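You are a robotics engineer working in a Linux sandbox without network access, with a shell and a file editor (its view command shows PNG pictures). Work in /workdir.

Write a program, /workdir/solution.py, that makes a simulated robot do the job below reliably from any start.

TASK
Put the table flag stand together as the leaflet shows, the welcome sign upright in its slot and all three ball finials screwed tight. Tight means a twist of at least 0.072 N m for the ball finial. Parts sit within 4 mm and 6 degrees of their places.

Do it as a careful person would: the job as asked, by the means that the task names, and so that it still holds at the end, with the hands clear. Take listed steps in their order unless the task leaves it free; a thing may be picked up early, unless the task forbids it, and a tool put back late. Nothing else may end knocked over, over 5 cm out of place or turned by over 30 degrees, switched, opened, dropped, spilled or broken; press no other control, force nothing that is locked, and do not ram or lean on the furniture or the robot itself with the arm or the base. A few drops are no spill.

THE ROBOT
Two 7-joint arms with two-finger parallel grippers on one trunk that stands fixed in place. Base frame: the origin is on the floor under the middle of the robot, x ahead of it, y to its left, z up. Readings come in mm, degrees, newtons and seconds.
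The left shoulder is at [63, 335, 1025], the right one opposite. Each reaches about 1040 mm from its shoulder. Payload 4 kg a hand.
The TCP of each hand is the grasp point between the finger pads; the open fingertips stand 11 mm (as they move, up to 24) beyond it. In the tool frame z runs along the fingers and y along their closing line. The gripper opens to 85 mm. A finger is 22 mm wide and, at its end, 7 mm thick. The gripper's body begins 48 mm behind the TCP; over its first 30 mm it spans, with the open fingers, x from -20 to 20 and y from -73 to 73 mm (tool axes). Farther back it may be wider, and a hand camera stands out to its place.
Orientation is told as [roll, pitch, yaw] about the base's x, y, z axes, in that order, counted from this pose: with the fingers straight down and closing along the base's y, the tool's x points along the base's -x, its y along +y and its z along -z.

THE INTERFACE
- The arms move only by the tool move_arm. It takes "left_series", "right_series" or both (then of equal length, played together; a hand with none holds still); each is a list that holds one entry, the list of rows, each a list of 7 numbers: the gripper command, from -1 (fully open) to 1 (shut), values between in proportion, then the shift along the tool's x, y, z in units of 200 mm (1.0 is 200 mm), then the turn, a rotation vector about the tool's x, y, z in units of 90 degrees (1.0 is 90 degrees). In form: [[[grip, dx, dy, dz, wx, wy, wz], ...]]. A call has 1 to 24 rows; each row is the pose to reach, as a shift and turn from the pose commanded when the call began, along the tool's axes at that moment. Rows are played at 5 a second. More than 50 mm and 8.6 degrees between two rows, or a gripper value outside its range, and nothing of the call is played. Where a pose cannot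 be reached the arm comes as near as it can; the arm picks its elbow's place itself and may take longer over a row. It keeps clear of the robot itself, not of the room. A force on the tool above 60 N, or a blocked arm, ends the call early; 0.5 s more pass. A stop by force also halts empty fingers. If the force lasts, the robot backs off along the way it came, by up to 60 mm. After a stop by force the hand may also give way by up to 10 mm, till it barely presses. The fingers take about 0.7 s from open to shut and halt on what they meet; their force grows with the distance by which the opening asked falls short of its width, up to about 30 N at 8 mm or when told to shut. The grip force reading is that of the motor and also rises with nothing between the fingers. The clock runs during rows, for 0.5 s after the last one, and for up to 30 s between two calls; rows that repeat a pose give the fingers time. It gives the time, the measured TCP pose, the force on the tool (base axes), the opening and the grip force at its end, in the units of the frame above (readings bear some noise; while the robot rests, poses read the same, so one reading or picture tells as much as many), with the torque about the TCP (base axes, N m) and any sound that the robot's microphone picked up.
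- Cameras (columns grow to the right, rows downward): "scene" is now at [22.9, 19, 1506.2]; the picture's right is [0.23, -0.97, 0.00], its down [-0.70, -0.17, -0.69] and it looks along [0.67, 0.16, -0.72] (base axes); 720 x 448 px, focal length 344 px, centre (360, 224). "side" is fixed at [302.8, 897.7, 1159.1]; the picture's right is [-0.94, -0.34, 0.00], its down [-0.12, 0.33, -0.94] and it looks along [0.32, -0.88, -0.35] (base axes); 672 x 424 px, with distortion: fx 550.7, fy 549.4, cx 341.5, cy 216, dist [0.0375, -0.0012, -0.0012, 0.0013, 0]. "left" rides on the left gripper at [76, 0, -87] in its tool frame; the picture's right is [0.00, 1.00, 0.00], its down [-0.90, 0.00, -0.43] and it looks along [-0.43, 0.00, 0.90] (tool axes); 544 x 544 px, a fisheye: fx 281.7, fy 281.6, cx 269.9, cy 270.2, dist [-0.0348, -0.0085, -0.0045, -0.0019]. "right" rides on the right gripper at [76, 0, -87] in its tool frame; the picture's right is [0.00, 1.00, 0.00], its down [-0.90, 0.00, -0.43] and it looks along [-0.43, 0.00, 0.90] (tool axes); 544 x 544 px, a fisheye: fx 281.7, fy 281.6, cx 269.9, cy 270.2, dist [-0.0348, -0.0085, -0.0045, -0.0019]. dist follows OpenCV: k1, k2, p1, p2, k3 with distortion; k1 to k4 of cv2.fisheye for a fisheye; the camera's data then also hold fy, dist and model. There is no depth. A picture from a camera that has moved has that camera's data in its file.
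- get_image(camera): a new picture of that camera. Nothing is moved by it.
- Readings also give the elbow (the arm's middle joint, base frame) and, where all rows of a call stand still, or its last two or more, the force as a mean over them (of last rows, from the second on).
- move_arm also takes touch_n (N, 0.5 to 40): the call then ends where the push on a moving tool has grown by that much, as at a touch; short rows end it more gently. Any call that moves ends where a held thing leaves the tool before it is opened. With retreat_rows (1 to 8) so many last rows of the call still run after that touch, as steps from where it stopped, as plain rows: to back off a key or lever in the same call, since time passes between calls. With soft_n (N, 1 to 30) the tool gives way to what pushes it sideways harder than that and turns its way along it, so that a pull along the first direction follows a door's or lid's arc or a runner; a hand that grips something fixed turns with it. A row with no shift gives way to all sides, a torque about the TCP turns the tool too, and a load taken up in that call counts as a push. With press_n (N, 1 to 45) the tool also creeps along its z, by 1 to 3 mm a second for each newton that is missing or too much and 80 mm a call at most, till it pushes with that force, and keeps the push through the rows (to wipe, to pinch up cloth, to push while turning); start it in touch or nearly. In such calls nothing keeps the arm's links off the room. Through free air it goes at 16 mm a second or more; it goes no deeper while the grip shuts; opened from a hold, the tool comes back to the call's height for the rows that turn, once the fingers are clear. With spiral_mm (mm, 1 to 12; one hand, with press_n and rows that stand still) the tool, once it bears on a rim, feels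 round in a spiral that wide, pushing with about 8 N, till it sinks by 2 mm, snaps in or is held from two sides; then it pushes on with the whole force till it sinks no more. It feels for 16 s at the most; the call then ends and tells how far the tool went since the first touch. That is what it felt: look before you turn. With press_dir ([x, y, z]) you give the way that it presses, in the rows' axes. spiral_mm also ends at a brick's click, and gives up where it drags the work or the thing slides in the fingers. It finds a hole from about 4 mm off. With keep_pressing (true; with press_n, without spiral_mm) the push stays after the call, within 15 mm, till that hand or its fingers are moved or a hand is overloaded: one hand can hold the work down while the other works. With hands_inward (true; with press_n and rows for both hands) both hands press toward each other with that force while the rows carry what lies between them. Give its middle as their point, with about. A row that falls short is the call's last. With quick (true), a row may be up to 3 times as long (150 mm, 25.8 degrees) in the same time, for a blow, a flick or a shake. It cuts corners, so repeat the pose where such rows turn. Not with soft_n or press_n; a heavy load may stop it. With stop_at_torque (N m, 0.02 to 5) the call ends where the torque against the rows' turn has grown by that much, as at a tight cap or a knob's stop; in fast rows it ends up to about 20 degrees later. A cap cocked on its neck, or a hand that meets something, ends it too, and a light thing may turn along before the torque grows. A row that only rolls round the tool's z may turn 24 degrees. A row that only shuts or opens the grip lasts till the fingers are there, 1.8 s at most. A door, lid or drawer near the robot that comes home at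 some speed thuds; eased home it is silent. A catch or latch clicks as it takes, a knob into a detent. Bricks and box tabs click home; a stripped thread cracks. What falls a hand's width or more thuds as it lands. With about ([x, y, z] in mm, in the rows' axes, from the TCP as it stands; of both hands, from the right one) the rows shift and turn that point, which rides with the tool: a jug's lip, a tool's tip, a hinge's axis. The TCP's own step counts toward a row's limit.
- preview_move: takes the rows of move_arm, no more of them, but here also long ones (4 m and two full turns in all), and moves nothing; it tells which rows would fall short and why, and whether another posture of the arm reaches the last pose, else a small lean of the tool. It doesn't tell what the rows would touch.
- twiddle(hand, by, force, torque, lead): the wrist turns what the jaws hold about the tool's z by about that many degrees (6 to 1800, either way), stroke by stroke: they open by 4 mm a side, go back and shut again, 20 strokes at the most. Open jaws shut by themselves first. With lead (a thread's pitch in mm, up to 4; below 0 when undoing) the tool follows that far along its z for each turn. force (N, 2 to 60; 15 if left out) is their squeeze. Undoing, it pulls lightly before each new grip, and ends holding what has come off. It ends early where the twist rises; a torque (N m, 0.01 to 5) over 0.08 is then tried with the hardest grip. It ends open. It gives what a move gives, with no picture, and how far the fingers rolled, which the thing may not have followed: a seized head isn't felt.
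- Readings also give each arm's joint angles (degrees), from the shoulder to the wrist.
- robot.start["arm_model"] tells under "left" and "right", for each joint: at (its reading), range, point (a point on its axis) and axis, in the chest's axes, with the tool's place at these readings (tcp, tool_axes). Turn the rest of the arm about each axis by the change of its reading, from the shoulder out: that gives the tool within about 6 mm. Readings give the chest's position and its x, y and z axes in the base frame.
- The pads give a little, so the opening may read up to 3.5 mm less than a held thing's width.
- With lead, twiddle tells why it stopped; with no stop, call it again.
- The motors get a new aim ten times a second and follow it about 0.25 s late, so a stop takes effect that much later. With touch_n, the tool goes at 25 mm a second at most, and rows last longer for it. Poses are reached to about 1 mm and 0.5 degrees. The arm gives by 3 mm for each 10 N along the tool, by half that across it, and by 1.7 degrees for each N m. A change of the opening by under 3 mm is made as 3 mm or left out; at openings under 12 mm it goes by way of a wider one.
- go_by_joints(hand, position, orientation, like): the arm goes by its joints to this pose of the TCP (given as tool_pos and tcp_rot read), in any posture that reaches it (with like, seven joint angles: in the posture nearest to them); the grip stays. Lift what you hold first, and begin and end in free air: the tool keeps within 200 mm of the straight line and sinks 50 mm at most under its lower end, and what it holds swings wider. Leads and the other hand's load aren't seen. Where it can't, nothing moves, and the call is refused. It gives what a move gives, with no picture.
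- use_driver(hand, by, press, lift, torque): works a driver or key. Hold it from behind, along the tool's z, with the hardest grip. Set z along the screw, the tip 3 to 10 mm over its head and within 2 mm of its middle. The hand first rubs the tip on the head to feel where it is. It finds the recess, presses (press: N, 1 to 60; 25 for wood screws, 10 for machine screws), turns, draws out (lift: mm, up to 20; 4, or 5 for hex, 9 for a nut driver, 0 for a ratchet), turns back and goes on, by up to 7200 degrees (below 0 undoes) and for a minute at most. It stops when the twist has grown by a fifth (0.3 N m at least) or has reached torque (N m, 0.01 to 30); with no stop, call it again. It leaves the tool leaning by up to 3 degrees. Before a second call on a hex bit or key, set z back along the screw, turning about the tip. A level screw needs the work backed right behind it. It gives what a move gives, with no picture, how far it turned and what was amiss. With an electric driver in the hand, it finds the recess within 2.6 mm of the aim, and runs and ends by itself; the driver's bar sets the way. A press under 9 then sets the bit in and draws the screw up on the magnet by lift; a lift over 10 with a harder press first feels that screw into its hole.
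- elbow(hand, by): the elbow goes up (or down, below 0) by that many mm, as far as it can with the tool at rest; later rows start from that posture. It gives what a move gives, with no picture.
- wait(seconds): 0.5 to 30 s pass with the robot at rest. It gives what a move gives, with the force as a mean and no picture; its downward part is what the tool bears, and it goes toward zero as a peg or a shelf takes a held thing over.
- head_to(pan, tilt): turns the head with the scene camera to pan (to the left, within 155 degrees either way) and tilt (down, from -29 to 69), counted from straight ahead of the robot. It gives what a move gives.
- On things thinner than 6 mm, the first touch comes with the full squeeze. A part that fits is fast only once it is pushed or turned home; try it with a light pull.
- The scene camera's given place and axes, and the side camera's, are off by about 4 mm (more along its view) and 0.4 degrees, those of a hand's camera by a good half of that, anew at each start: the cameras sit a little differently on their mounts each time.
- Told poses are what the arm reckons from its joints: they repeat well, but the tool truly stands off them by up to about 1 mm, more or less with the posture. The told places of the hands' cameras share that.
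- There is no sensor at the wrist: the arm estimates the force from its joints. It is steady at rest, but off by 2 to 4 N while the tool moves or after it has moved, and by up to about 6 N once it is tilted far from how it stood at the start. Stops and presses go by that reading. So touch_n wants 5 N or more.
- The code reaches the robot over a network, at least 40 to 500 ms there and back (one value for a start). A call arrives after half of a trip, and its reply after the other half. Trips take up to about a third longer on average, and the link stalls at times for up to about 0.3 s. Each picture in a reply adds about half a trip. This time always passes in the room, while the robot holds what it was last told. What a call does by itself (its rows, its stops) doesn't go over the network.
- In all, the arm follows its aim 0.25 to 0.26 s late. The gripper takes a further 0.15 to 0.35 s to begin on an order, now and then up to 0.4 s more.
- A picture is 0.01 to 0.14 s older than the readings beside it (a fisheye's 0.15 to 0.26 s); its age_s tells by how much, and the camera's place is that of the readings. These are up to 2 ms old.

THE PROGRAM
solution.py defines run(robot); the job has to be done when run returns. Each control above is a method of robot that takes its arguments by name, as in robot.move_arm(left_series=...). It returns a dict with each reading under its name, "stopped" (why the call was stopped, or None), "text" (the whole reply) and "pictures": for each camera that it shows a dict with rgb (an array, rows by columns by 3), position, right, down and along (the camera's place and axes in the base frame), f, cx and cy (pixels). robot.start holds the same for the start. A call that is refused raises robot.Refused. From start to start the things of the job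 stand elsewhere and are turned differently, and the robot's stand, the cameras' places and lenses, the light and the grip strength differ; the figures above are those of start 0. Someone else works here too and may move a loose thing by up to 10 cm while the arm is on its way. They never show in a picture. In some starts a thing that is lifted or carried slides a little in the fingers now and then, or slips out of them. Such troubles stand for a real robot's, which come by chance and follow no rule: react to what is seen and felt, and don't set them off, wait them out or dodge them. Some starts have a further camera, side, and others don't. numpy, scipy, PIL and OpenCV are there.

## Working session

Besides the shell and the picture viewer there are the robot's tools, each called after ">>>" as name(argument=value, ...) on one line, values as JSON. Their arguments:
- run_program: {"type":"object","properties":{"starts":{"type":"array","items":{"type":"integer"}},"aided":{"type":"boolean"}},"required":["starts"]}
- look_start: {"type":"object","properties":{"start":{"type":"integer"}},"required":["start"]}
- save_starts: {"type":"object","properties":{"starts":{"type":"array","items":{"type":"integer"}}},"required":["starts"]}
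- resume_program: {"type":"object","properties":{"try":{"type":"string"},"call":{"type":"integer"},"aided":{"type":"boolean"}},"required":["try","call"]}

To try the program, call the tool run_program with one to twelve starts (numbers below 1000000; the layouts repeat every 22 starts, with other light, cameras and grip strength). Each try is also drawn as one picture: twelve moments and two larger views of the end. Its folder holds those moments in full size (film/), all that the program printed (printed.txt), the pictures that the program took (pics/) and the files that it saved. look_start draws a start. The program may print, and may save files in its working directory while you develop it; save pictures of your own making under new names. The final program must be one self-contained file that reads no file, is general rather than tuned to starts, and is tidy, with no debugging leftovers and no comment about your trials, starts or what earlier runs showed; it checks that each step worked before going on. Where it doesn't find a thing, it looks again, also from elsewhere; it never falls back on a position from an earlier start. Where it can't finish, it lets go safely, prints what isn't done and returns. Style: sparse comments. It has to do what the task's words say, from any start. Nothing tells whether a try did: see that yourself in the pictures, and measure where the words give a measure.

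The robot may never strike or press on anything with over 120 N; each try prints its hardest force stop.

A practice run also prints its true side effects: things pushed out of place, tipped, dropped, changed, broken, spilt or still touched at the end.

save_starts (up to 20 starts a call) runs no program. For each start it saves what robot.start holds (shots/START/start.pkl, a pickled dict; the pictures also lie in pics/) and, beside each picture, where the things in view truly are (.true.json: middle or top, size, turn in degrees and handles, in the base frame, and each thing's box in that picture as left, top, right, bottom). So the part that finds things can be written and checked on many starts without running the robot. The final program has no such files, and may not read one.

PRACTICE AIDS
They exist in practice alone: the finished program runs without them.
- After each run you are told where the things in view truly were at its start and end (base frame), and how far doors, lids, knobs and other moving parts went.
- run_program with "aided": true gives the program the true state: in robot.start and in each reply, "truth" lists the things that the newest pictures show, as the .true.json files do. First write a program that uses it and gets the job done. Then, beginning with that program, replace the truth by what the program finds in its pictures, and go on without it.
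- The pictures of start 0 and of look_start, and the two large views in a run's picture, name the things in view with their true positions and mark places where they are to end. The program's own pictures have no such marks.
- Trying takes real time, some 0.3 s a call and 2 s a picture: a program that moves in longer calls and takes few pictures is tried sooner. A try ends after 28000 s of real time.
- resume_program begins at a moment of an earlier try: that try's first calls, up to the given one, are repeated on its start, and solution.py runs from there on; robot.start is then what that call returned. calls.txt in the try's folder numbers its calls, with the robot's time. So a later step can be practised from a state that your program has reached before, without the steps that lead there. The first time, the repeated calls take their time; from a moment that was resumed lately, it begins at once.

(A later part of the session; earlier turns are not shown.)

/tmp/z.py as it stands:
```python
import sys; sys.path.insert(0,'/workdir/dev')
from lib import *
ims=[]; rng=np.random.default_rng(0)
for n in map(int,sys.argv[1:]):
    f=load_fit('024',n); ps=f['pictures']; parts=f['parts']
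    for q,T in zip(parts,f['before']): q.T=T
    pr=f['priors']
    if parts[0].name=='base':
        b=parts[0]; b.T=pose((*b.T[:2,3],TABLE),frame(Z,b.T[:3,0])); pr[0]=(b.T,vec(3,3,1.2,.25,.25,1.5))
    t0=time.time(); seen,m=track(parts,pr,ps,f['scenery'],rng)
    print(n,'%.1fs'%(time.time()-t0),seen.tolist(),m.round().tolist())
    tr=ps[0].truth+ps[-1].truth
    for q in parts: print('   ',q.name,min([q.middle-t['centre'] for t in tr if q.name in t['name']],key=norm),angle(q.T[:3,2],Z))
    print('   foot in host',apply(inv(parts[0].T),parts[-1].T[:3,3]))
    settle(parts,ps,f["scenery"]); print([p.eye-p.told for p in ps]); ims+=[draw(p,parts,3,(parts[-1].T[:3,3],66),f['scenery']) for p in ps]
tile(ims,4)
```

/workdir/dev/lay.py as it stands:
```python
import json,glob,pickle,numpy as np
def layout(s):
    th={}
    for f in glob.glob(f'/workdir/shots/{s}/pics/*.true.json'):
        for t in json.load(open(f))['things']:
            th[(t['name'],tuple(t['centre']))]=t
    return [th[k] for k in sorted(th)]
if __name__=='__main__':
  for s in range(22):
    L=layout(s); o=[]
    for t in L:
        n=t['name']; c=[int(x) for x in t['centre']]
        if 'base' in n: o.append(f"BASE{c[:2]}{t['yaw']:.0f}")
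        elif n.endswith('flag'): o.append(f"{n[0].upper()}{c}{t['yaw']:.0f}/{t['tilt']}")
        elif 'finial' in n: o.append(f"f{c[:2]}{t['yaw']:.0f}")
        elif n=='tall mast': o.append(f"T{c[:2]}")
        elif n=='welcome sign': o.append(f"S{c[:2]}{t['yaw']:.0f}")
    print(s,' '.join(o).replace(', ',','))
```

```bash
cd /workdir/dev; cat g_job.py; cat x_hooks.py x_job.py
```

```text
# ----------------------------------------------------------------- the job

FLIP = rot(X, 180)
FARTHEST = 762.0
ASIDE = 45.0
# What the masts and flags will take up, counted from under the middle hole with y away from the robot
FLAG_ROOM = Shape([("brass", block((-110, 110), (-20, 20), (30, 205))),
                   ("white", block((-170, 170), (-20, 65), (75, 175)))])


class Job(Handler):
    def __init__(self, robot):
        super().__init__(robot)
        self.gathered, self.tight, self.to_go = set(), set(), {}
        self.pulls, self.reviewed = 0, False

    @property
    def facing(self):
        """1 if the sign's side of the base faces the robot, else -1."""
        return np.sign(self.base.T[0, 1])

    def aside(self, flag):
        """By how many degrees a flag points behind the line of the masts."""
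        return self.facing * wrap(heading(flag.T[:3, 0]) - heading(self.base.T[:3, 0]))

    def slot_goal(self):
        return Goal(self.base, [pose(SLOT - 8 * Z, rot(Z, turn)) for turn in (0, 180)], 0, 8,
                    SLOT + grid((-48, 48), (0,), (0,)))

    def hole_goal(self, hole):
        return Goal(self.base, [pose(hole - 21 * Z, rot(Z, roll)) for roll in ROLLS], 0, 21, [hole])

    def sleeve_goal(self, mast):
        """Flags go on turned aside, where they leave room for the work on the finials."""
        along = heading(mast.T[:3, :3].T @ self.base.T[:3, 0])
        asides = np.repeat(np.arange(-75, 76, 15), 2)
        seats = [pose((top_of(mast) - SLEEVE) * Z, rot(Z, along + self.facing * aside) @ (FLIP if i % 2 else UPRIGHT))
                 for i, aside in enumerate(asides)]
        return Goal(mast, seats, 2 * (asides < 30) + np.abs(asides - ASIDE) / 30, 62, [top_of(mast) * Z])

    def stud_goal(self, mast):
        seats = [pose((top_of(mast) - ENGAGED) * Z, rot(Z, roll)) for roll in ROLLS]
        return Goal(mast, seats, 0, ENGAGED, [top_of(mast) * Z])

    def mast_in(self, hole):
        spot = apply(self.base.T, hole - 21 * Z)
        return next((mast for mast in self.masts if mast.host is self.base and norm(mast.T[:3, 3] - spot) < 30), None)

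    def empty_hands(self, keep=()):
        for arm in self.arms:
            if arm.load and arm.load not in keep:
                self.put_down(arm, Goal(None, *self.free_spots(arm.load), 15))

    def draw_base(self):
        """Hooks the open fingers behind the base and draws it back within reach."""
        self.pulls += 1
        back, middle = self.facing * self.base.T[:3, 1], self.base.T[:3, 3]
        edge = middle + (37.5 if self.facing > 0 else 9.5) * back + 30 * Z
        boxes, body = self.scenery(self.base, *self.guests(self.base)), beads(self.base.boxes)
        options = []
        for lean, camera, slant in grid((24, 30, 36, 42), (0, 180), range(-24, 25, 8)):
            R = tool_down(heading(back) + camera, lean, heading(back))
            T = pose(edge - (fingertip(85) - 15) * R[:, 2] + 14 * rot(np.cross(back, Z), lean) @ back, R)
            way = -level(heading(back) + slant)
            pull = way * (4 + (middle[0] - FARTHEST + 12) / -way[0])
            slide = np.array([pose(k * pull) for k in np.linspace(0, 1, 5)])
            room = clearance(carried(slide, body), boxes, 10)
            stations = np.concatenate([with_retreat(T), slide @ T, with_retreat(slide[-1] @ T)])
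            cost = (lean / 10 + abs(slant) / 12 - room[1:].min() + crowding(stations[None], 85, boxes)[0]
                    + crowding(with_retreat(T)[None], 85, self.scenery())[0])
            options += [(cost + arm.strain(stations).max(), arm, T, pull) for arm in self.arms
                        if not arm.load and room[1:].min() > 1]
        for i in self.ranked(np.array([option[0] for option in options]), 20):
            _, arm, T, pull = options[i]
            if self.can_follow(arm, [backed(T, AWAY), T, shifted(T, pull)]):
                self.park(arm.other)
                self.approach(arm, [T, shifted(T, pull)], 85)
                arm.way_out = 85
                if arm.feel(T) < 3:
                    arm.feel(shifted(T, pull), 25)
                    self.base.T = shifted(self.base.T, (arm.T - T)[:3, 3] * (1, 1, 0) + 4 * back)
                    arm.follow(shifted(arm.T, 4 * back))
                self.let_go(arm)
                return self.review()

    def gather(self, part):
        """Brings a flag or finial forward if the masts and flags would shut it in."""
        self.empty_hands()
        room = Part("", FLAG_ROOM, self.base.T @ pose(HOLES[1] - 30 * Z, rot(Z, 90 - 90 * self.facing)))
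        self.parts.append(room)
        plan = self.plan(part, Goal(None, *self.free_spots(part), 15))
        self.parts.remove(room)
        if not plan:
            i = self.flags.index(part) if part in self.flags else 1
            mast = Part("", TALL_MAST if i == 1 else SHORT_MAST, self.base.T @ pose(HOLES[i] - 21 * Z))
            self.find(part)
            if not self.set_aside(part, self.sleeve_goal(mast) if part in self.flags else self.stud_goal(mast)):
                self.set_aside(part)
        self.gathered.add(part)

    def mount(self, candidates, make_goal, *where):
        """Puts one of the loose candidates in its seat."""
        self.empty_hands(candidates if self.daring < 0.8 else ())
        if not any(arm.load for arm in self.arms):
            loose = [part for part in candidates if not part.host]
            known = [part for part in loose if part.local is not None]
            direct = (part for part in known if len(known) > 1 and self.plan(part, make_goal(*where)))
            self.fetch(next(direct, (known or loose)[0]), make_goal(*where))
        arm = next(arm for arm in self.arms if arm.load)
        self.tight.discard(arm.load)
        self.to_go.pop(arm.load, None)
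        self.insert(arm, make_goal(*where))

    def shaft_grips(self, arm, mast, turn=0.0, keep_clear=NOTHING):
        """Paths that take a mast by its shaft from the side and turn it, as (cost, path), the best first."""
        foot, best = mast.T[:3, 3], top_of(mast) - 81
        ways = grid(np.arange(-100, 101, 8.0), (70, 80, 87), np.arange(best + 3, 45, -6.0))
        T = np.array([backed(pose(apply(mast.T, height * Z), tool_down(way, lean)), 13) for way, lean, height in ways])
        arcs = np.stack([turned(np.eye(4), rot(Z, k * turn), foot) @ T for k in np.linspace(0, 1, 5)], 1)
        stations = np.concatenate([with_retreat(T), arcs[:, 1:-1], with_retreat(arcs[:, -1])], 1)
        cost = arm.strain(stations).max(1) + np.abs(ways[:, 1] - 80) / 15 + np.abs(ways[:, 2] - best) / 10
        near = self.ranked(cost, 500)
        riders = self.guests(mast)
        cost = (cost[near] + crowding(with_retreat(T[near]), 26, np.concatenate([NOTHING] + [p.boxes for p in riders]))
                + crowding(stations[near], 26, np.concatenate([SURROUNDS, self.scenery(mast, *riders), keep_clear])))
        return [(cost[i], arcs[near[i]]) for i in self.ranked(cost, 30)]

    def hold(self, arm, mast, path):
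        self.approach(arm, path, 26)
        spot, pictures = backed(path[0], -13)[:3, 3], [self.snap(arm)]
        on_shaft = apply(inv(mast.T), spot)
        self.inspect(mast, pictures)
        self.expect(self.chain(mast), pictures)
        self.close_in(arm, shifted(path[0], (apply(mast.T, on_shaft) - spot) * (1, 1, 0)), 12)

    def turning_plan(self, mast, error):
        for turn in (error, error / 2, error / 3, error / 5):
            options = [(cost, arm, path) for arm in self.arms for cost, path in self.shaft_grips(arm, mast, turn)]
            for i in self.ranked(np.array([option[0] for option in options]), 30):
                _, arm, path = options[i]
                if self.can_follow(arm, [backed(path[0], AWAY), *path, backed(path[-1], AWAY)]):
                    return arm, path, turn
        raise Trouble("there is no grasp to turn the mast")

    def aim(self, flag, aside, tolerance):
        """Turns the flag's mast by its shaft until the flag points that far aside."""
        self.empty_hands()
        mast = flag.host
        for _ in range(7):
            error = self.facing * (aside - self.aside(flag))
            if abs(error) < tolerance:
                return
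            arm, path, turn = self.turning_plan(mast, error)
            self.park(arm.other)
            self.hold(arm, mast, path)
            if abs(error) < 10:
                turn = np.clip(self.facing * (aside - self.aside(flag)), turn - 3, turn + 3)
            start, turns = arm.T, np.linspace(0, turn, min(int(abs(turn) / 4) + 2, 24))
            arm.play([(turned(start, rot(Z, t), backed(start, -13)[:3, 3]), 1.0) for t in turns])
            flag.T = turned(flag.T, rot(Z, turn), flag.T[:3, 3])
            self.let_go(arm)
            self.inspect(mast, [self.snap(arm)])
        raise Trouble(f"the {flag.name} doesn't point the right way")

    @staticmethod
    def arc(centre, lean, start, end):
        """Tool poses that hold a ball at a lean and swing round the upright through it."""
        ways = np.linspace(start, end, int(np.ceil(abs(end - start) / 7.5)) + 1)
        return np.array([backed(pose(centre, tool_down(way, lean)), 16) for way in ways])

    def screwing_plan(self, finial, flag):
        """The hand that turns the finial, its stroke as (lean, start, end), and the other's path to the shaft."""
        mast, centre = finial.host, apply(finial.T, BALL * Z)
        boxes = np.concatenate([SURROUNDS, self.scenery(finial, mast)])
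        options = []
        for arm in self.arms:
            for side, lean, sweep in grid((-30, -15, 0, 15, 30), (18, 25, 32, 40), (60, 90, 120, 150)):
                way = heading(centre - arm.chain.shoulder) + side
                stroke = lean, way + sweep / 2, way - sweep / 2
                arc = self.arc(centre - THREAD / 2 * Z, *stroke)[::2]
                stations = np.concatenate([arc, with_retreat(arc[0]), with_retreat(arc[-1])])
                cost = arm.strain(stations).max() / 2 + lean / 20 + 400 / sweep + abs(side) / 40
                if np.isfinite(cost):
                    options.append((cost + crowding(stations[None], 30, boxes)[0], arm, stroke, stations))
        for flag_swing, i in grid((75, 0), self.ranked(np.array([option[0] for option in options]), 25)):
            _, arm, stroke, stations = options[i]
            if self.can_follow(arm, [backed(stations[0], AWAY), *stations[:-8]]):
                swept = np.concatenate([placed(T, hand_boxes(30)) for T in stations[::2]])
                swept[:, 3, :3] += 8
                swept = np.concatenate([swept] + [placed(turned(flag.T, rot(Z, -turn), centre), flag.shape.boxes[1:])
                                                  for turn in range(0, flag_swing, 8)])
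                for _, path in self.shaft_grips(arm.other, mast, 0, swept)[:10]:
                    if self.can_follow(arm.other, [backed(path[0], AWAY), path[0]]):
                        return arm, stroke, path[:1]
        raise Trouble("there is no way to turn the finial")

    def twist(self, arm, centre, lean, start, end):
        """Swings the open hand to start, takes the ball and turns it to end."""
        now = start + wrap(heading(arm.T[:3, 0]) - start)
        arm.play([(T, grip_for(30)) for T in (arm.T, *self.arc(centre, lean, now, start))])
        poses = self.arc(centre, lean, start, end)
        arm.play([(poses[0], grip_for(30))] + [(T, 1.0) for T in poses])
        if not pinched(arm.opening, 18):
            raise Trouble("the finial isn't between the fingers")

    def tighten(self, finial, flag):
        """Screws the finial down while the other hand holds the mast, then turns the flag straight by it."""
        self.empty_hands()
        arm, stroke, path = self.screwing_plan(finial, flag)
        mast, (lean, start, end) = finial.host, stroke
        self.park(arm)
        self.hold(arm.other, mast, path)
        self.approach(arm, self.arc(apply(finial.T, BALL * Z), *stroke)[::2], 30)
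        pictures = self.snaps(arm)
        self.inspect(mast, pictures)
        self.expect([finial], pictures)
        centre = apply(finial.T, BALL * Z)
        self.close_in(arm, self.arc(centre, *stroke)[0], 18)
        centre -= self.thread_left(finial) * Z
        self.screw_down(arm, finial, flag, centre, stroke)
        self.tight.add(finial)
        arm.open_to(30)
        self.let_go(arm.other)
        for _ in range(5):
            self.inspect(mast, self.snaps(arm))
            turn = np.clip(-self.facing * self.aside(flag), end - start, start - end)
            if abs(turn) < 1.5:
                break
            self.twist(arm, centre, lean, (start + end - turn) / 2, (start + end + turn) / 2)
            arm.open_to(30)
            flag.T = turned(flag.T, rot(Z, turn), flag.T[:3, 3])
        self.let_go(arm)

    @staticmethod
    def thread_left(finial):
        return max(0.0, finial.local[2, 3] - (top_of(finial.host) - ENGAGED - THREAD))

    def screw_down(self, arm, finial, flag, centre, stroke):
        """Turns the finial until it sits on the flag and the mast, or the ball, slips in the full grip."""
        lean, start, end = stroke
        left, first = self.thread_left(finial), heading(flag.T[:3, 0])
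        to_go, spent, swung = self.to_go.get(finial, 360 * THREAD / PITCH), 0.0, 0.0
        while spent < 4000 and swung < 70:
            sweep = 50 if swung > 20 else np.clip(to_go - 130, 50, start - end)
            self.twist(arm, centre + left * Z, lean, start, start - sweep)
            self.inspect(finial, [self.snap(arm.other)])
            left, swung = self.thread_left(finial), wrap(first - heading(flag.T[:3, 0]))
            spent, to_go = spent + sweep, to_go - sweep
            if left > 1.5:
                to_go = max(to_go, 360 * (left - 1) / PITCH)
            elif swung > (30 if to_go < 0 else 70) or to_go < -500:
                return
            self.to_go[finial] = to_go
        raise Trouble("the finial doesn't go down its thread")

    def steps(self):
        """The next steps in the leaflet's order, as (description, action, arguments); any one may go first."""
        masts = [self.mast_in(hole) for hole in HOLES]
        if self.base.T[0, 3] > FARTHEST and self.pulls < 3:
            return [("draw the base nearer", self.draw_base)]
        for part in self.flags + self.finials:
            if part not in self.gathered and part.local is not None and not any(masts) and self.daring < 0.8:
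                return [(f"bring the {part.name} forward", self.gather, part)]
        if self.sign.host is not self.base:
            return [("put the sign in its slot", self.mount, [self.sign], self.slot_goal)]
        todo = [("set a mast", self.mount, self.masts[:1] if i == 1 else self.masts[1:], self.hole_goal, HOLES[i])
                for i in (0, 2, 1) if not masts[i]]
        if todo:
            return todo
        for flag in self.flags:
            if flag.host in masts and not -25 < self.aside(flag) < 110:
                return [(f"turn the {flag.name} aside", self.aim, flag, ASIDE, 15)]
        todo = [(f"put the {self.flags[i].name} on", self.mount, [self.flags[i]], self.sleeve_goal, masts[i])
                for i in (2, 0, 1) if self.flags[i].host is not masts[i]]
        if todo:
            return todo
        for i in (2, 1, 0):
            finial = next((finial for finial in self.finials if finial.host is masts[i]), None)
            if finial in self.tight:
                continue
            if i and self.aside(self.flags[i - 1]) < 22:
                return [(f"turn the {self.flags[i - 1].name} aside", self.aim, self.flags[i - 1], ASIDE, 15)]
            if finial:
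                return [("screw a finial tight", self.tighten, finial, self.flags[i])]
            return [("put a finial on", self.mount, self.finials, self.stud_goal, masts[i])]
        if not self.reviewed:
            return [("check the stand", self.review)]
        return [(f"turn the {flag.name} straight", self.aim, flag, 0, 2)
                for flag in self.flags if abs(self.aside(flag)) > 3.5]

    def free_hands(self):
        """Draws the hands out of the work, but for one that still holds its load."""
        for arm in sorted(self.arms, key=lambda arm: -arm.T[2, 3]):
            if arm.load and not pinched(arm.opening, arm.grasps.width):
                self.lose(arm.load)
                arm.load = None
            if not arm.load:
                self.let_go(arm)

    def assemble(self):
        """Works through the steps and looks again after each that fails; True once none is left."""
        failures, description = 0, "look the table over"
        for count in range(80):
            try:
                self.daring = 0.3 * failures
                self.free_hands()
                if failures == 3:
                    self.survey()
                if failures or not count:
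                    self.review()
                todo = self.steps()
                if not todo:
                    return True
                description, action, *arguments = todo[failures // 2 % len(todo)]
                self.reviewed = False
                action(*arguments)
                failures, self.reviewed = 0, action == self.review
            except (Trouble, self.robot.Refused) as trouble:
                print(f"Could not {description}: {trouble}")
                failures += 1
                if failures == 7:
                    break
        return False

    def withdraw(self):
        for action, *arguments in [(self.free_hands,), (self.empty_hands,), *((self.park, arm) for arm in self.arms)]:
            try:
                action(*arguments)
            except (Trouble, self.robot.Refused) as trouble:
                print(f"Could not draw the hands back: {trouble}")


def run(robot):
    job = Job(robot)
    done = job.assemble()
    job.withdraw()
    if done:
        print("The flag stand is together.")
    else:
        undone = [f"the {part.name} isn't mounted" for part in job.pieces if not part.rides_on(job.base)]
        undone += ["a finial isn't tight" for finial in job.finials if finial not in job.tight]
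        print("Not done:", "; ".join(undone or ["the flags' direction isn't confirmed"]))


import pickle, time, traceback
np.set_printoptions(precision=1, suppress=True, linewidth=170)
TRUTH = {}
T0 = time.process_time()
def log(*a):
    print('%6.0f' % SC[0].now['clock'], *a, flush=True)
SC = []
_init = Scene.__init__
def init(s, robot):
    SC.append(s); s.count = 0; s.note = ''
    get = robot.get_image
    def get_image(**k):
        r = get(**k); s.truth = r.get('truth') or []; s.raw = r['pictures'][k['camera']]; return r
    robot.get_image = get_image
    _init(s, robot)
Scene.__init__ = init
_snap = Scene.snap
def snap(s, arm):
    p = _snap(s, arm); s.count += 1; p.n = s.count; p.side = arm.side; p.truth = s.truth
    cv2.imwrite('p%03d.jpg' % p.n, s.raw['rgb'][..., ::-1], [cv2.IMWRITE_JPEG_QUALITY, 97, cv2.IMWRITE_JPEG_SAMPLING_FACTOR, cv2.IMWRITE_JPEG_SAMPLING_FACTOR_444])
    pickle.dump(dict(pic={k: v for k, v in s.raw.items() if k != 'rgb'}, side=arm.side, tool=p.tool, blockers=p.blockers, camera=s.cameras.get(arm), truth=s.truth,
                     parts=[(q.name, None if q.local is None else q.T) for q in s.parts], hosts=[s.parts.index(q.host) if q.host in s.parts else q.host and q.host.side for q in s.parts], now={k: v for k, v in s.now.items() if k not in ('pictures', 'text', 'truth', 'arm_model')}), open('p%03d.pkl' % p.n, 'wb'))
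    return p
Scene.snap = snap
def versus(part, truth):
    ts = [t for t in truth if t['name'] == part.name.replace('base', 'flag stand base')]
    if part.local is None: return 'NONE'
    if not ts: return ''
    t = min(ts, key=lambda t: norm(part.middle - t['centre']))
    yaw = heading(-part.T[:3, 2] if 'finial' in part.name else part.T[:3, 0])
    if part.name.endswith(('mast', 'finial')) and part.host: return 'err %s tilt %.0f/%s' % (part.middle - t['centre'], angle(part.T[:3, 2], Z), t['tilt'])
    return 'err %s yaw %.0f/%.0f tilt %.0f/%s' % (part.middle - t['centre'], yaw, t['yaw'], angle(part.T[:3, 2], Z), t['tilt'])
_examine = Scene.examine
def examine(s, part):
    r = _examine(s, part); log('examine', part.name, bool(r), 'p%d' % s.count, part.middle, versus(part, s.truth)); return r
Scene.examine = examine

FITS = []
def logged(f):
    def g(parts, priors, pictures, scenery, *a, **k):
        before = [p.T for p in parts]; DEPTH.append(1)
        seen, matched = f(parts, priors, pictures, scenery, *a, **k); DEPTH.pop()
        if parts[0].name and not DEPTH:
            FITS.append(dict(clock=SC[0].now['clock'], pics=[p.n for p in pictures], names=[p.name for p in parts], hosts=[parts.index(p.host) if p.host in parts else None for p in parts], before=before, after=[p.T for p in parts], priors=priors, scenery=scenery, seen=seen, matched=matched))
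            pickle.dump(FITS[-1], open('f%03d.pkl' % len(FITS), 'wb'))
            SC[0].note = 'f%d p%s ' % (len(FITS), ','.join(str(p.n) for p in pictures)) + '; '.join('%s %s d%s %s' % (p.name[:6], ' '.join('%d/%d' % (m, s) for m, s in zip(matched[i], seen[i])), p.middle - apply(before[i], p.shape.middle), versus(p, pictures[-1].truth + pictures[0].truth)) for i, p in enumerate(parts))
        return seen, matched
    return g
DEPTH = []
fit, track = logged(fit), logged(track)
def hook(cls, name, before=None, after=None):
    f = getattr(cls, name)
    def g(s, *a, **k):
        if before: log(name, before(s, *a, **k))
        r = f(s, *a, **k)
        if after: log(' ' + name, after(s, r, *a, **k))
        return r
    setattr(cls, name, g)
hook(Scene, 'survey', lambda s: '', lambda s, r: [p.name for p in s.parts if p.local is None])
hook(Handler, 'pick', lambda s, p, n: '%s %s w%.0f slew %.0f lean %.0f %s' % (p.name, n.arm.side, n.grasps.width, n.grasps.slew, angle(n.T[:3, 2], -Z), n.T[:3, 3]))
hook(Handler, 'close_in', None, lambda s, r, a, T, *x: '%s open %.1f off %s F %s | %s' % (a.side, a.opening, a.T[:3, 3] - T[:3, 3], s.now[a.side + '_wrist_force'], s.note))
hook(Handler, 'fit_load', None, lambda s, r, *a: s.note)
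hook(Handler, 'carry', None, lambda s, r, a, *g: '%s lean %.0f' % (r[1], angle(a.T[:3, 2], -Z)))
hook(Handler, 'confirm', None, lambda s, r, *a: s.note)
hook(Handler, 'set_aside', lambda s, p, *a: p.name, lambda s, r, *a: r)
hook(Goal, 'offset', None, lambda s, r, *a: np.array(r))
hook(Scene, 'inspect', None, lambda s, r, *a: s.note)
hook(Scene, 'review', lambda s: '')
hook(Scene, 'lose', lambda s, p: p.name)
hook(Job, 'aim', lambda s, f, *a: '%s %s from %.0f' % (f.name, a, s.aside(f)))
hook(Job, 'draw_base', lambda s: s.base.middle, lambda s, r: s.base.middle)
hook(Job, 'screwing_plan', None, lambda s, r, *a: (r[0].side, np.array(r[1]), r[2][0][:3, 3], 'lean %.0f' % angle(r[2][0][:3, 2], -Z)))
hook(Job, 'twist', None, lambda s, r, a, c, l, b, e: '%.0f open %.1f/%.1f grip %s/%s F %s T %s | F %s T %s' % (e - b, a.opening, a.other.opening, s.now[a.side + '_finger_force'], s.now[a.other.side + '_finger_force'], s.now[a.side + '_wrist_force'], s.now[a.side + '_torque'], s.now[a.other.side + '_wrist_force'], s.now[a.other.side + '_torque']))
_left = Job.thread_left
def thread_left(f):
    r = _left(f); log('  left %.2f' % r); return r
Job.thread_left = staticmethod(thread_left)
_absent = Scene.absent
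def absent(s, part, pictures):
    v = presence(part, pictures, s.scenery(part))
    if v < 0.5: log('presence', part.name, '%.2f' % v, [p.n for p in pictures])
    return _absent(s, part, pictures)
Scene.absent = absent
_call = Rig.call
def call(s, name, **k):
    try: r = _call(s, name, **k)
    except s.robot.Refused as e:
        log('REFUSED', name, e, np.array(k.get('position', 0)), np.array(k.get('like', 0)), 'from', np.array(s.now[k.get('hand', 'left') + '_joint angles'])); raise
    odd = {a: b for a, b in r.items() if a not in ('text', 'pictures', 'truth', 'clock', 'taken') and not a.startswith(('left_', 'right_', 'chest', 'head')) and 'allow a turn' not in a and a != 'stops so far' and b is not None}
    if odd: log('  !', name, str(r.get('stopped') or odd)[:90].replace('the force on the tool changed by as much as was asked','touch').split('; the')[0], [v for a, v in odd.items() if 'went' in a] or '')
    return r
Rig.call = call
_run = run
_print = print
def print(*a, **k):
    _print(*a, **k, file=LOG); LOG.flush()
    if not a[0][:6].strip().isdigit(): _print('%.0f' % SC[0].now['clock'], *a)
LOG = open('log.txt', 'w')
class Enough(BaseException): pass
LIMIT, TROUBLES = 3600, 6
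_steps = Job.steps
def steps(s):
    r = _steps(s); log('STEP', [x[0] for x in r], 'cpu %.0f' % (time.process_time() - T0))
    s.troubles = getattr(s, 'troubles', 0) + (s.daring > 0)
    if r and (s.now['clock'] > LIMIT or s.troubles > TROUBLES): raise Enough
    return r
Job.steps = steps
def run(robot):
    try: _run(robot)
    except Enough: print('stopped early')
    finally:
        s = SC[0]; print('cpu %.0f pictures %d' % (time.process_time() - T0, s.count))
```

```bash
cd /workdir; cut -c1-260 runs/031_start59/log.txt | grep -n -i -E "pink|Could|STEP" | head -70; cat dev/t_tmp2.py; cat dev/restore.py
```

```text
5:   114 STEP ['bring the pink flag forward'] cpu 13
6:   137 examine pink flag True p16 [775.8 -30.2 752.4] err [-0.2 -0.2 -0.6] yaw 140/140 tilt 90/90
7:   137 set_aside pink flag
8:   137 pick pink flag left w55 slew 15 lean 20 [782.7 -37.5 767.6]
9:Could not bring the pink flag forward: the fingers closed to 58 mm
12:   178 STEP ['bring the pink flag forward'] cpu 19
13:   209 examine pink flag True p21 [776.1 -32.1 752.7] err [ 0.1  0.9 -0.3] yaw 143/143 tilt 90/90
15:   209 set_aside pink flag
16:   209 pick pink flag left w55 slew 15 lean 30 [781.6 -38.4 768.5]
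17:Could not bring the pink flag forward: the fingers closed to 59 mm
20:   259 STEP ['bring the pink flag forward'] cpu 25
21:   287 examine pink flag True p26 [775.6 -33.8 752.7] err [-0.4  0.2 -0.3] yaw 142/142 tilt 92/91
22:   287 set_aside pink flag
23:   287 pick pink flag left w55 slew 15 lean 21 [782.8 -40.3 766.1]
24:Could not bring the pink flag forward: the fingers closed to 58 mm
29:   429 STEP ['put the sign in its slot'] cpu 42
43:   516 STEP ['bring the pink flag forward'] cpu 47
44:   541 examine pink flag True p56 [776.1 -36.3 753.3] err [ 0.1 -0.3  0.3] yaw 146/146 tilt 91/91
46:   541 set_aside pink flag
47:   541 pick pink flag left w55 slew 0 lean 21 [784.2 -41.5 771.2]
48:   562  close_in left open 54.8 off [-1.1  0.  -0.5] F [-0.4, -2.1, -0.3] | f10 p57 pink f 150/189 d[ 0.5  0.5 -0.1] err [0.5 0.2 0.2] yaw 146/146 tilt 91/91
49:   565  fit_load f11 p58 pink f 123/179 d[-0.8 -0.2 -1.1] err [ 0.3  0.2 -0.4] yaw 145/146 tilt 92/92
50:Could not bring the pink flag forward: stopped (left hand): the held thing left the tool; the commanded pose is now the measured one
51:   568 lose pink flag
55:   588 STEP ['bring the red flag forward'] cpu 52
56:   588 STEP ['bring the white flag forward'] cpu 54
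57:   588 STEP ['bring the ball finial forward'] cpu 55
58:   588 STEP ['bring the ball finial forward'] cpu 56
59:   588 STEP ['bring the ball finial forward'] cpu 56
60:   588 STEP ['set a mast', 'set a mast', 'set a mast'] cpu 57
73:   668 STEP ['set a mast', 'set a mast'] cpu 62
87:   757 STEP ['set a mast'] cpu 67
98:   849 STEP ['put the white flag on', 'put the pink flag on', 'put the red flag on'] cpu 71
109:   935 STEP ['put the pink flag on', 'put the red flag on'] cpu 75
112:  1062 examine pink flag True p118 [723.5 -14.5 753.2] err [ 0.5 -0.5  1.2] yaw 162/162 tilt 102/102
113:  1062 set_aside pink flag
115:Could not put the pink flag on: there is no grasp for the pink flag
122:  1087 STEP ['put the pink flag on', 'put the red flag on'] cpu 92
123:  1112 examine pink flag True p122 [721.9 -14.3 752.6] err [-1.1 -0.3  0.6] yaw 162/162 tilt 102/102
124:  1112 set_aside pink flag
126:Could not put the pink flag on: there is no grasp for the pink flag
133:  1134 STEP ['put the pink flag on', 'put the red flag on'] cpu 99
147:  1230 STEP ['put the pink flag on'] cpu 106
148:  1263 examine pink flag True p138 [722.4 -14.7 752. ] err [-0.6 -0.7  0. ] yaw 163/162 tilt 103/102
149:  1263 set_aside pink flag
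151:Could not put the pink flag on: there is no grasp for the pink flag
158:  1288 STEP ['put the pink flag on'] cpu 114
from restore import *
j=restore('031_start59',138); f=j.flags[0]; print(f.T)
boxes=j.scenery(f)
for a in j.arms:
  for g in f.shape.grasps:
    T,h,c=j.pinches(a,f,g,())
    if len(T): print('OK',a.side,g.width,g.slew,len(T),c[:3],h[0][:3,3],h[0][:3,2],T[0][:3,2])
    if g.slew: continue
    T=f.T@g.T; k=np.isfinite(a.strain(shifted(T,3*Z)))&(T[:,2,2]<.05); T=T[k]
    fi=clearance(carried(T,finger_beads(g.opening)),[TABLETOP,*boxes],5); pa=clearance(carried(T,palm_beads(g.opening)),[TABLETOP,*boxes],16)
    o=np.argsort(-np.minimum(fi,pa-4))[:3]
    print(a.side,g.width,k.sum(),[(float(round(fi[i],1)),float(round(pa[i],1)),g.T[k][i][:3,3].round(),g.T[k][i][:3,2].round(2)) for i in o])
from lib import *
def restore(D,n):
    D=rundir(D); d=pickle.load(open(D+'/p%03d.pkl'%n,'rb')); j=Job(FakeRobot(d['now'])); j.cameras={a:1 for a in j.arms}
    for p,(_,T) in zip(j.parts,d['parts']): p.local=T
    for p,h in zip(j.parts,d['hosts']):
        if isinstance(h,int): p.hand_to(j.parts[h])
        elif h: a=j.arms[h=='right']; p.hand_to(a); a.load=p
    ys=beads(j.scenery(j.leaflet))[:,1]; j.span=vec(ys.min(),ys.max())
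    return j
def sketch(j,extra=(),out='/tmp/m.png'):
    ims=[]
    for A,o in ((np.array([[0,-1,0],[-1,0,0]]),(700,1050)),(np.array([[1,0,0],[0,0,-1]]),(0,1500))):
        im=np.full((1050,1400 if not ims else 1100,3),255,np.uint8)
        for bs,c in ((j.scenery(j.leaflet),(0,120,0)),(j.arms[0].boxes(),(255,0,0)),(j.arms[1].boxes(),(0,0,255)),(extra,(0,0,0))):
            for B in bs: cv2.polylines(im,[cv2.convexHull(np.int32(apply(B,grid((-1,1),(-1,1),(-1,1))*B[3,:3])@A.T+o))],True,c,1,cv2.LINE_AA)
        ims.append(im)
    cv2.imwrite(out,cv2.resize(np.hstack(ims),None,fx=.6,fy=.6,interpolation=cv2.INTER_AREA))
```

```bash
cd /workdir; cat dev/z.py dev/lib.py; cat dev/sim.py | head -150
```

```text
from lib import *
# z.py run partname half pN...
D,name,h=sys.argv[1:4]; h=int(h); ims=[]; size=int(os.environ.get('S',440))
for a in sys.argv[4:]:
    p=pic(D,int(a)); name,_,k=sys.argv[2].partition(':'); q=[q for q in p.parts if name in q.name][int(k or 0)]
    ts=[t for t in p.truth if t['name']==q.name]
    c=q.middle if q.local is not None else vec(*ts[0]['centre'])
    im=draw(p,[x for x in p.parts if x.local is not None and norm(x.middle-c)<200 and x.name!='leaflet'] if not os.environ.get('RAW') else [],size/2/h,(c,h)); cv2.putText(im,a,(4,18),0,.6,(0,0,255),2); ims.append(im)
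tile(ims,int(os.environ.get('C',3)))
import sys,glob,pickle,time,os
for f in ('a_core','b_boxes','b_shapes','c_vision','d_motion','e_scene','f_handling','g_job'):
    exec(compile(open(f'/workdir/dev/{f}.py').read(),f'/workdir/dev/{f}.py','exec'))
np.set_printoptions(precision=2,suppress=True,linewidth=170)
START=pickle.load(open('/workdir/shots/0/start.pkl','rb'))
class FakeRobot:
    class Refused(Exception): pass
    def __init__(s,now): s.start=dict(now); s.start.setdefault('arm_model',START['arm_model'])
def load_pic(f):
    d=pickle.load(open(f,'rb')); rig=Rig(FakeRobot(d['now'])); a=rig.arms[d['side']=='right']
    p=Picture(d['pic'],a.T,np.concatenate([a.boxes(),a.other.boxes()])); p.side=d['side']; p.name=f; p.opening=a.opening; p.truth=d['truth']; p.raw=d['pic']['rgb']
    return p
NOTHING=np.empty((0,4,4))
def load_run(D,pat='survey',offsets=None):
    if offsets is None and os.path.exists(D+'/offs.pkl'): offsets=pickle.load(open(D+'/offs.pkl','rb'))
    ps=[load_pic(f) for f in sorted(glob.glob(D+f'/snap*{pat}*.pkl'))]
    sv=ps if pat=='survey' else [p for p in ps if 'survey' in p.name] or load_run(D)
    for s in HANDS:
        wood=np.median(np.vstack([p.table_tones() for p in sv if p.side==s]),0)
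        for p in ps:
            if p.side==s: p.wood=wood; p.develop(wood,np.zeros(3) if offsets is None else offsets[s])
    return ps
RUNS=['/workdir/runs/019_start0']+sorted(glob.glob('/workdir/runs/020_*'))
def draw(p,parts,scale=2,crop=None,scenery=np.empty((0,4,4)),gamma=.8):
    im=cv2.resize(np.uint8(255*(p.raw[...,::-1]/255.)**gamma),None,fx=scale,fy=scale,interpolation=cv2.INTER_CUBIC)
    for part in parts:
        r=edges(p,part,np.concatenate([scenery,p.blockers]+[o.boxes for o in parts if o is not part]),2)
        for uv,s,o in zip(p.project(r[:,:3]),r[:,7],r[:,6]):
            cv2.circle(im,tuple(np.int32(((uv+.5)*scale-.5)*16)),12,(0,255,0) if s>.5 and abs(o)<1 else (255,0,255),-1,cv2.LINE_AA,4)
    if crop:
        c,h=crop; uv=np.int32(np.clip(p.project(c),h,544-h)*scale); h=int(h*scale); im=im[uv[1]-h:uv[1]+h,uv[0]-h:uv[0]+h]
    return im
def tile(ims,cols,out='/tmp/m.png'):
    h=max(i.shape[0] for i in ims);w=max(i.shape[1] for i in ims)
    o=np.zeros((h*((len(ims)+cols-1)//cols),w*cols,3),np.uint8)
    for k,i in enumerate(ims): o[h*(k//cols):h*(k//cols)+i.shape[0],w*(k%cols):w*(k%cols)+i.shape[1]]=i
    cv2.imwrite(out,o)
SHAPES={'leaflet':LEAFLET,'base':BASE,'welcome sign':SIGN,'tall mast':TALL_MAST,'short mast':SHORT_MAST,'pink flag':PINK_FLAG,'red flag':RED_FLAG,'white flag':WHITE_FLAG,'ball finial':FINIAL,'sign holder':SIGN_HOLDER,'mast holder':MAST_HOLDER,'flag holder':FLAG_HOLDER}
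def rundir(r): return r if os.path.isdir(r) else glob.glob('/workdir/runs/'+r+'*')[0]
def cams(D):
    c={}
    for f in sorted(glob.glob(D+'/p0[0-3]*.pkl')):
        d=pickle.load(open(f,'rb'))
        if d['camera'] is not None: c[d['side']]=d['camera']
    return c
def pic(D,n):
    D=rundir(D); d=pickle.load(open(D+'/p%03d.pkl'%n,'rb')); raw=cv2.imread(D+'/p%03d.jpg'%n)[...,::-1]
    p=Picture({**d['pic'],'rgb':raw},d['tool'],d['blockers']); p.raw=raw; p.n=n; p.side=d['side']; p.truth=d['truth']; p.now=d['now']
    p.parts=[Part(a,SHAPES[a],T) for a,T in d['parts']]
    cam=d['camera'] or cams(D).get(d['side'])
    if cam is None: cam=(np.median(p.table_tones(),0),np.zeros(3))
    p.develop(*cam); return p
def load_fit(D,n):
    D=rundir(D); f=pickle.load(open(D+'/f%03d.pkl'%n,'rb')); f['pictures']=[pic(D,k) for k in f['pics']]
    f['parts']=[Part(a,SHAPES[a],T) for a,T in zip(f['names'],f['after'])]
    for p,h in zip(f['parts'],f.get('hosts',[])):
        if h is not None: p.hand_to(f['parts'][h])
    return f
def settle(parts,ps,scenery):
    src=open('/workdir/dev/c_vision.py').read(); src=src[src.index('def fit('):src.index('def resting')].replace('def fit(','def _f(').replace('        picture.eye = eye\n','        pass\n')
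    exec(src,globals()); _f(parts,[(q.T,np.zeros(6)) for q in parts],ps,scenery,(7,5,3,2,2))
# crude offline stand-in: python sim.py layout [base=dx,dy,yaw] [drop=name]
from lib import *
from lay import layout
RAW=START['pictures']['left']
COL={k:v for k,v in dict(wood=(0,0,0),white=(-.14,-.18,.1),brass=(.15,.58,-.3),red=(.75,-.06,-1),pink=(.28,-.33,-.5),blue=(-.46,-.5,-.7),dark=(-.14,-.18,-1.6),board=(.01,.08,.25),peg=(.01,.05,-.4)).items()}
def colour(n):
    a,b,l=COL[n]; g=np.log(130)+l; return np.exp([g+a+.17,g,g-b-.24])-6
def world(s):
    out=[]
    for t in layout(s):
        n=t['name'].replace('flag stand ',''); c=vec(*t['centre']); R=rot(Z,t['yaw'])
        if n not in SHAPES: continue
        sh=SHAPES[n]
        if n=='leaflet': T=pose(c-R@vec(0,67,0),R); T[2,3]=740
        else:
            if n.endswith('flag'): R=R@rot(Y,4.7*(80<t['tilt']<100 and c[2]<746))@rot(X,t['tilt'])
            if 'finial' in n: R=R@rot(Z,180)@rot(Y,88)
            if n=='mast holder': R=R@rot(Z,90)
            T=pose(c-R@sh.middle,R)
            if n.endswith('flag') and c[2]<746: T[2,3]=747
        out.append(Part(n,sh,T))
    names=[p.name for p in out]
    if 'leaflet' not in names: out.append(Part('leaflet',LEAFLET,pose((890,30,740),rot(Z,-90))))
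    if 'mast holder' not in names:
        f=np.array([p.T[:3,3] for p in out if p.name.endswith('mast')]); out.append(Part('mast holder',MAST_HOLDER,pose((*f.mean(0)[:2],740),frame(Z,f[0]-f[1]))))
    return out
def cloud(sh,memo={}):
    if id(sh) not in memo:
        r=np.random.default_rng(0); o=[]
        for _,V in sh.solids:
            a,b,c=V[r.integers(len(V),size=(3,2500))]; t,u=r.random((2,2500,1)); o+=[V,a+t*(b-a),a+t*(b-a)+u*(c-a-t*(b-a))]
        memo[id(sh)]=np.vstack(o)
    return memo[id(sh)]
class Hand:
    def __init__(s,side):
        s.side=side; s.chain=Chain(START['arm_model'][side],vec(*START['chest position'])); s.q=vec(*START[side+'_joint angles']); s.opening=85.; s.held=None; s.mode=None
    @property
    def T(s): p,R=s.chain.forward(s.q[None])[:2]; return pose(p[0],R[0])
class Sim:
    class Refused(Exception): pass
    def __init__(s,n,opts):
        s.parts=world(n); s.hands={k:Hand(k) for k in HANDS}; s.clock=0; s.opts=opts; s.base=s.named('base')[0]; s.rng=np.random.default_rng(n)
        s.err={k:s.rng.normal(0,.7,3) for k in HANDS}; s.tight={}
        s.start={**START,**s.reply()}; s.cam=None
    def named(s,n): return [p for p in s.parts if n in p.name]
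    def reply(s,stopped=None):
        r=dict(clock=s.clock,stopped=stopped)
        for k,h in s.hands.items():
            T=h.T; r.update({k+'_tool_pos':list(T[:3,3]),k+'_tcp_rot':list(Rotation.from_matrix(T[:3,:3]@DOWN).as_euler('xyz',degrees=True)),k+'_joint angles':list(h.q),k+'_opening':h.opening,k+'_wrist_force':[0,0,0],k+'_torque':[0,0,0],k+'_finger_force':0})
        return r
    def wait(s,seconds): s.clock+=seconds+.5; return s.reply()
    def go_by_joints(s,hand,position,orientation,like):
        h=s.hands[hand]; s.clock+=1.5+np.abs(h.q-like).max()/25; h.q=vec(*like)
        if h.mode in('mast','screw','engaged'): print('SIM: travels while holding',h.mode)
        if 'base' in s.opts and norm(h.T[:3,3]-s.base.T[:3,3])<float(s.opts.get('near',200)):
            d=eval(s.opts.pop('base')); s.base.T=shifted(turned(s.base.T,rot(Z,d[2]),s.base.T[:3,3]),(*d[:2],0)); print('SIM: base moved')
        if h.mode=='load' and s.opts.get('drop','?') in h.held.name and h.T[0,3]>600:
            s.opts.pop('drop'); s.release(h); h.opening=0; print('SIM: dropped'); return s.reply('the held thing left the tool')
        return s.reply()
    def seats(s,p):
        B=s.base; masts=[m for m in s.named(' mast') if m.host is B]
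        if 'sign' in p.name: return [(B,SLOT-8*Z,8,1.5)]
        if 'mast' in p.name: return [(B,h-21*Z,21,1.2) for h in HOLES]
        if 'flag' in p.name: return [(m,(top_of(m)-SLEEVE)*Z,62,2) for m in masts]
        return [(m,(top_of(m)-2)*Z,2,2) for m in masts]
    def seat(s,p):
        for host,at,depth,tol in s.seats(p):
            d=apply(inv(host.T),p.T[:3,3])-at
            if norm(d[:2])<8 and d[2]<depth and abs(p.T[2,2])>.9: return host,at,d[2],(norm(d[:2])<tol or d[2]<depth-4),depth
    def contact(s,h):
        if h.mode!='load': return False
        p=h.held; q=s.seat(p)
        if q and q[3] and 'finial' in p.name and q[2]<.3:
            p.host=q[0]; p.local=pose(q[1],frame(Z,q[0].T[:3,:3].T@p.T[:3,0])); h.mode='engaged'; h.z=h.T[2,3]; return False
        if q: return q[2]<-.2 or not q[3]
        return apply(p.T,p.shape.corners)[:,2].min()<739.5
    def release(s,h):
        p=h.held
        if h.mode=='load':
            q=s.seat(p); p.hand_to(None)
            if q and q[3] and 'finial' not in p.name:
                L=inv(q[0].T)@p.T; p.host=q[0]; p.local=pose(q[1],frame(Z*L[2,2],L[:3,0] if 'sign' not in p.name else X*L[0,0]))
            else:
                low=apply(p.T,p.shape.corners)[:,2].min()-740
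                if low>5 or p.name.endswith(('mast','sign')):
                    print('SIM: fell',p.name,low); R,z=p.shape.rests[2 if 'flag' in p.name else -1]; p.T=pose((560,np.clip(p.T[1,3],-250,400),740+z),rot(Z,s.rng.uniform(0,360))@R)
                    while clearance(beads(p.boxes)[None],np.concatenate([o.boxes for o in s.parts if o is not p]))[0]<15: p.T=shifted(p.T,(0,-20,0))
                else: p.T=shifted(p.T,-low*Z)
        h.held=h.mode=None
    def grip(s,h,want):
        if want>h.opening+.5:
            if h.held: s.release(h)
            h.opening=want
        elif want<h.opening-.5 and not h.held:
            for p in s.parts:
                if norm(p.middle-h.T[:3,3])>150 or p.name in('leaflet','base') or 'holder' in p.name or isinstance(p.host,Hand) and 'sign' not in p.name: continue
                best=None; c=backed(h.T,-15)[:3,3]
                for yaw in (range(-35,36,5) if not p.host else [0]):
                    T=turned(p.T,rot(Z,yaw),c); P=apply(inv(h.T)@T,cloud(p.shape)); tip=fingertip(h.opening)
                    P=P[(abs(P[:,0])<11)&(P[:,2]<tip+1)&(P[:,2]>tip-37)&(abs(P[:,1])<h.opening/2+3)]
                    if len(P)>5 and (best is None or np.ptp(P[:,1])+abs(yaw)/25<best[0]): best=(np.ptp(P[:,1])+abs(yaw)/25,np.ptp(P[:,1]),T,(P[:,1].max()+P[:,1].min())/2)
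                if best and best[1]>want:
                    h.opening=best[1]-.4; h.held=p
                    if not p.host or isinstance(p.host,Hand):
                        if p.host: p.host.held=p.host.mode=None; p.hand_to(None)
                        p.T=shifted(best[2],-best[3]*h.T[:3,1]); p.hand_to(h); h.mode='load'
                    else: h.mode='screw' if 'finial' in p.name else 'mast'
                    if abs(best[3])>2.5: print('SIM: off-centre grasp',p.name,best[3])
                    return
            h.opening=want
    def move_arm(s,left_series=None,right_series=None,**o):
        h=s.hands['left' if left_series else 'right']; rows=np.array((left_series or right_series)[0]); T0=last=h.T; s.clock+=.9
        if not 0<len(rows)<=24: raise ValueError('rows %d'%len(rows))
        if 'spiral_mm' in o:
            q=s.seat(h.held)
            if q: d=apply(q[0].T,q[1]+max(0,q[2]-5)*Z)-h.held.T[:3,3]; h.q=h.chain.refine(h.q[None],shifted(T0,d))[0][0]
            s.clock+=5; return s.reply('spiral')
        for r in rows:
            T=T0@pose(r[1:4]*200,from_rotvec(r[4:]*90)); d,a=gap(last,T)
            if d>50 or a>8.6: raise ValueError('row too long %.1f %.1f'%(d,a))
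            s.clock+=.2 if 'touch_n' not in o else max(.2,d/25); s.grip(h,(1-r[0])*42.5); n=int(d/.7)+1 if h.mode in('load','engaged') and d<6 else 1
            for k in range(n):
                q,A=h.q,h.T; h.q=h.chain.refine(q[None],blend(last,T,(k+1)/n))[0][0]
                if s.contact(h) and h.T[2,3]<A[2,3] or h.mode=='engaged' and h.T[2,3]<h.z-1:
                    h.q=q
                    if 'touch_n' in o: return s.reply('touch')
                turn=rotvec(h.T[:3,:3]@A[:3,:3].T)[2]; p=h.held
                if h.mode=='engaged': p.host.local[2,3]=9+max(0,h.T[2,3]-h.z)
                if h.mode=='screw' and any(x.held is p.host for x in s.hands.values()):
                    room=(p.local[2,3]-top_of(p.host)+7)/.8*360; go=max(turn,-room); p.local=p.local@pose(go/360*.8*Z,rot(Z,go)); turn-=go
                    s.tight[p]=s.tight.get(p,0)-turn
                    if s.tight[p]<60: turn=0
                if h.mode in('mast','screw'): m=p if h.mode=='mast' else p.host; m.local=m.local@pose(R=rot(Z,turn))
                if h.opening>80 and o.get('touch_n',0)>20: s.base.T=shifted(s.base.T,(h.T-A)[:3,3]*(1,1,0)*.93)
            last=T
        return s.reply()
    def get_image(s,camera):
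        h=s.hands[camera]; T=h.T; A=T[:3,:3]@np.column_stack([Y,np.cross(SIGHT,Y),SIGHT]); told=apply(T,LENS); eye=told+T[:3,:3]@s.err[camera]
        data={**{k:v for k,v in RAW.items() if k!='rgb'},'position':told,'right':A[:,0],'down':A[:,1],'along':A[:,2]}
        if s.cam is None:
            s.cam=Picture({**data,'rgb':np.zeros((544,544,3))},T,NOTHING); s.cam.axes=np.eye(3); s.rays=np.float32(s.cam.ray(grid(np.arange(544),np.arange(544))[:,::-1])).reshape(544,544,3)
        cam=s.cam; cam.axes,cam.eye=A,eye; rays=s.rays@np.float32(A.T); depth=(740-eye[2])/np.minimum(rays[...,2],-1e-3)
        im=np.where((depth<900)[...,None],colour('wood'),colour('white')*.7)
        things=[(p.T,c,V,k) for p in s.parts for k,L in enumerate((p.shape.solids,p.shape.marks)) for c,V in L if c!='crease']
        for x in s.hands.values(): things+=[(x.T,'dark',apply(B,grid((-1,1),(-1,1),(-1,1))*B[3,:3]),0) for B in hand_boxes(x.opening)[:11 if x is h else 13]]
        for P,c,V,mark in things:
            e=apply(inv(P),eye); W=(V-e)@frame(V.mean(0)-e,vec(.6,.5,.4))
            if W[:,2].min()<3 and c=='dark' or ((apply(P,V)-eye)@A[:,2]).max()<0: continue
            ring=V[cv2.convexHull(np.float32(100*W[:,:2]/np.maximum(W[:,2:],1)),returnPoints=False).ravel()]
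            ring=np.linspace(ring,np.roll(ring,-1,0),20,endpoint=False).transpose(1,0,2).reshape(-1,3)
```

```bash
cd /workdir/dev; export OMP_NUM_THREADS=1; python z.py 031_start59 pink 110 15 16 57 58 137 138; sed -n 44,56p ../runs/031_start59/log.txt | cut -c1-250; grep -n -A3 -B8 "left the tool" ../runs/031_start59/calls.txt | cut -c1-220 | head -40
```

```text
   541 examine pink flag True p56 [776.1 -36.3 753.3] err [ 0.1 -0.3  0.3] yaw 146/146 tilt 91/91
   541 presence short mast 0.47 [55, 56]
   541 set_aside pink flag
   541 pick pink flag left w55 slew 0 lean 21 [784.2 -41.5 771.2]
   562  close_in left open 54.8 off [-1.1  0.  -0.5] F [-0.4, -2.1, -0.3] | f10 p57 pink f 150/189 d[ 0.5  0.5 -0.1] err [0.5 0.2 0.2] yaw 146/146 tilt 91/91
   565  fit_load f11 p58 pink f 123/179 d[-0.8 -0.2 -1.1] err [ 0.3  0.2 -0.4] yaw 145/146 tilt 92/92
Could not bring the pink flag forward: stopped (left hand): the held thing left the tool; the commanded pose is now the measured one
   568 lose pink flag
   572 review 
   588 examine base True p60 [745.7 138.6 756.2] err [0.7 0.6 1.2] yaw -84/-84 tilt 0/0
   588  inspect f12 p59,60 base 325/525 258/397 d[ 0.3 -0.5  0.2] err [0.9 0.1 0.2] yaw -84/-84 tilt 0/0; welcom 21/32 18/31 d[ 0.2 -0.6  0.1] err [ 1.3 -0.4  0.1] yaw 96/-84 tilt 0/0
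   588 STEP ['bring the red flag forward'] cpu 52
   588 STEP ['bring the white flag forward'] cpu 54
```

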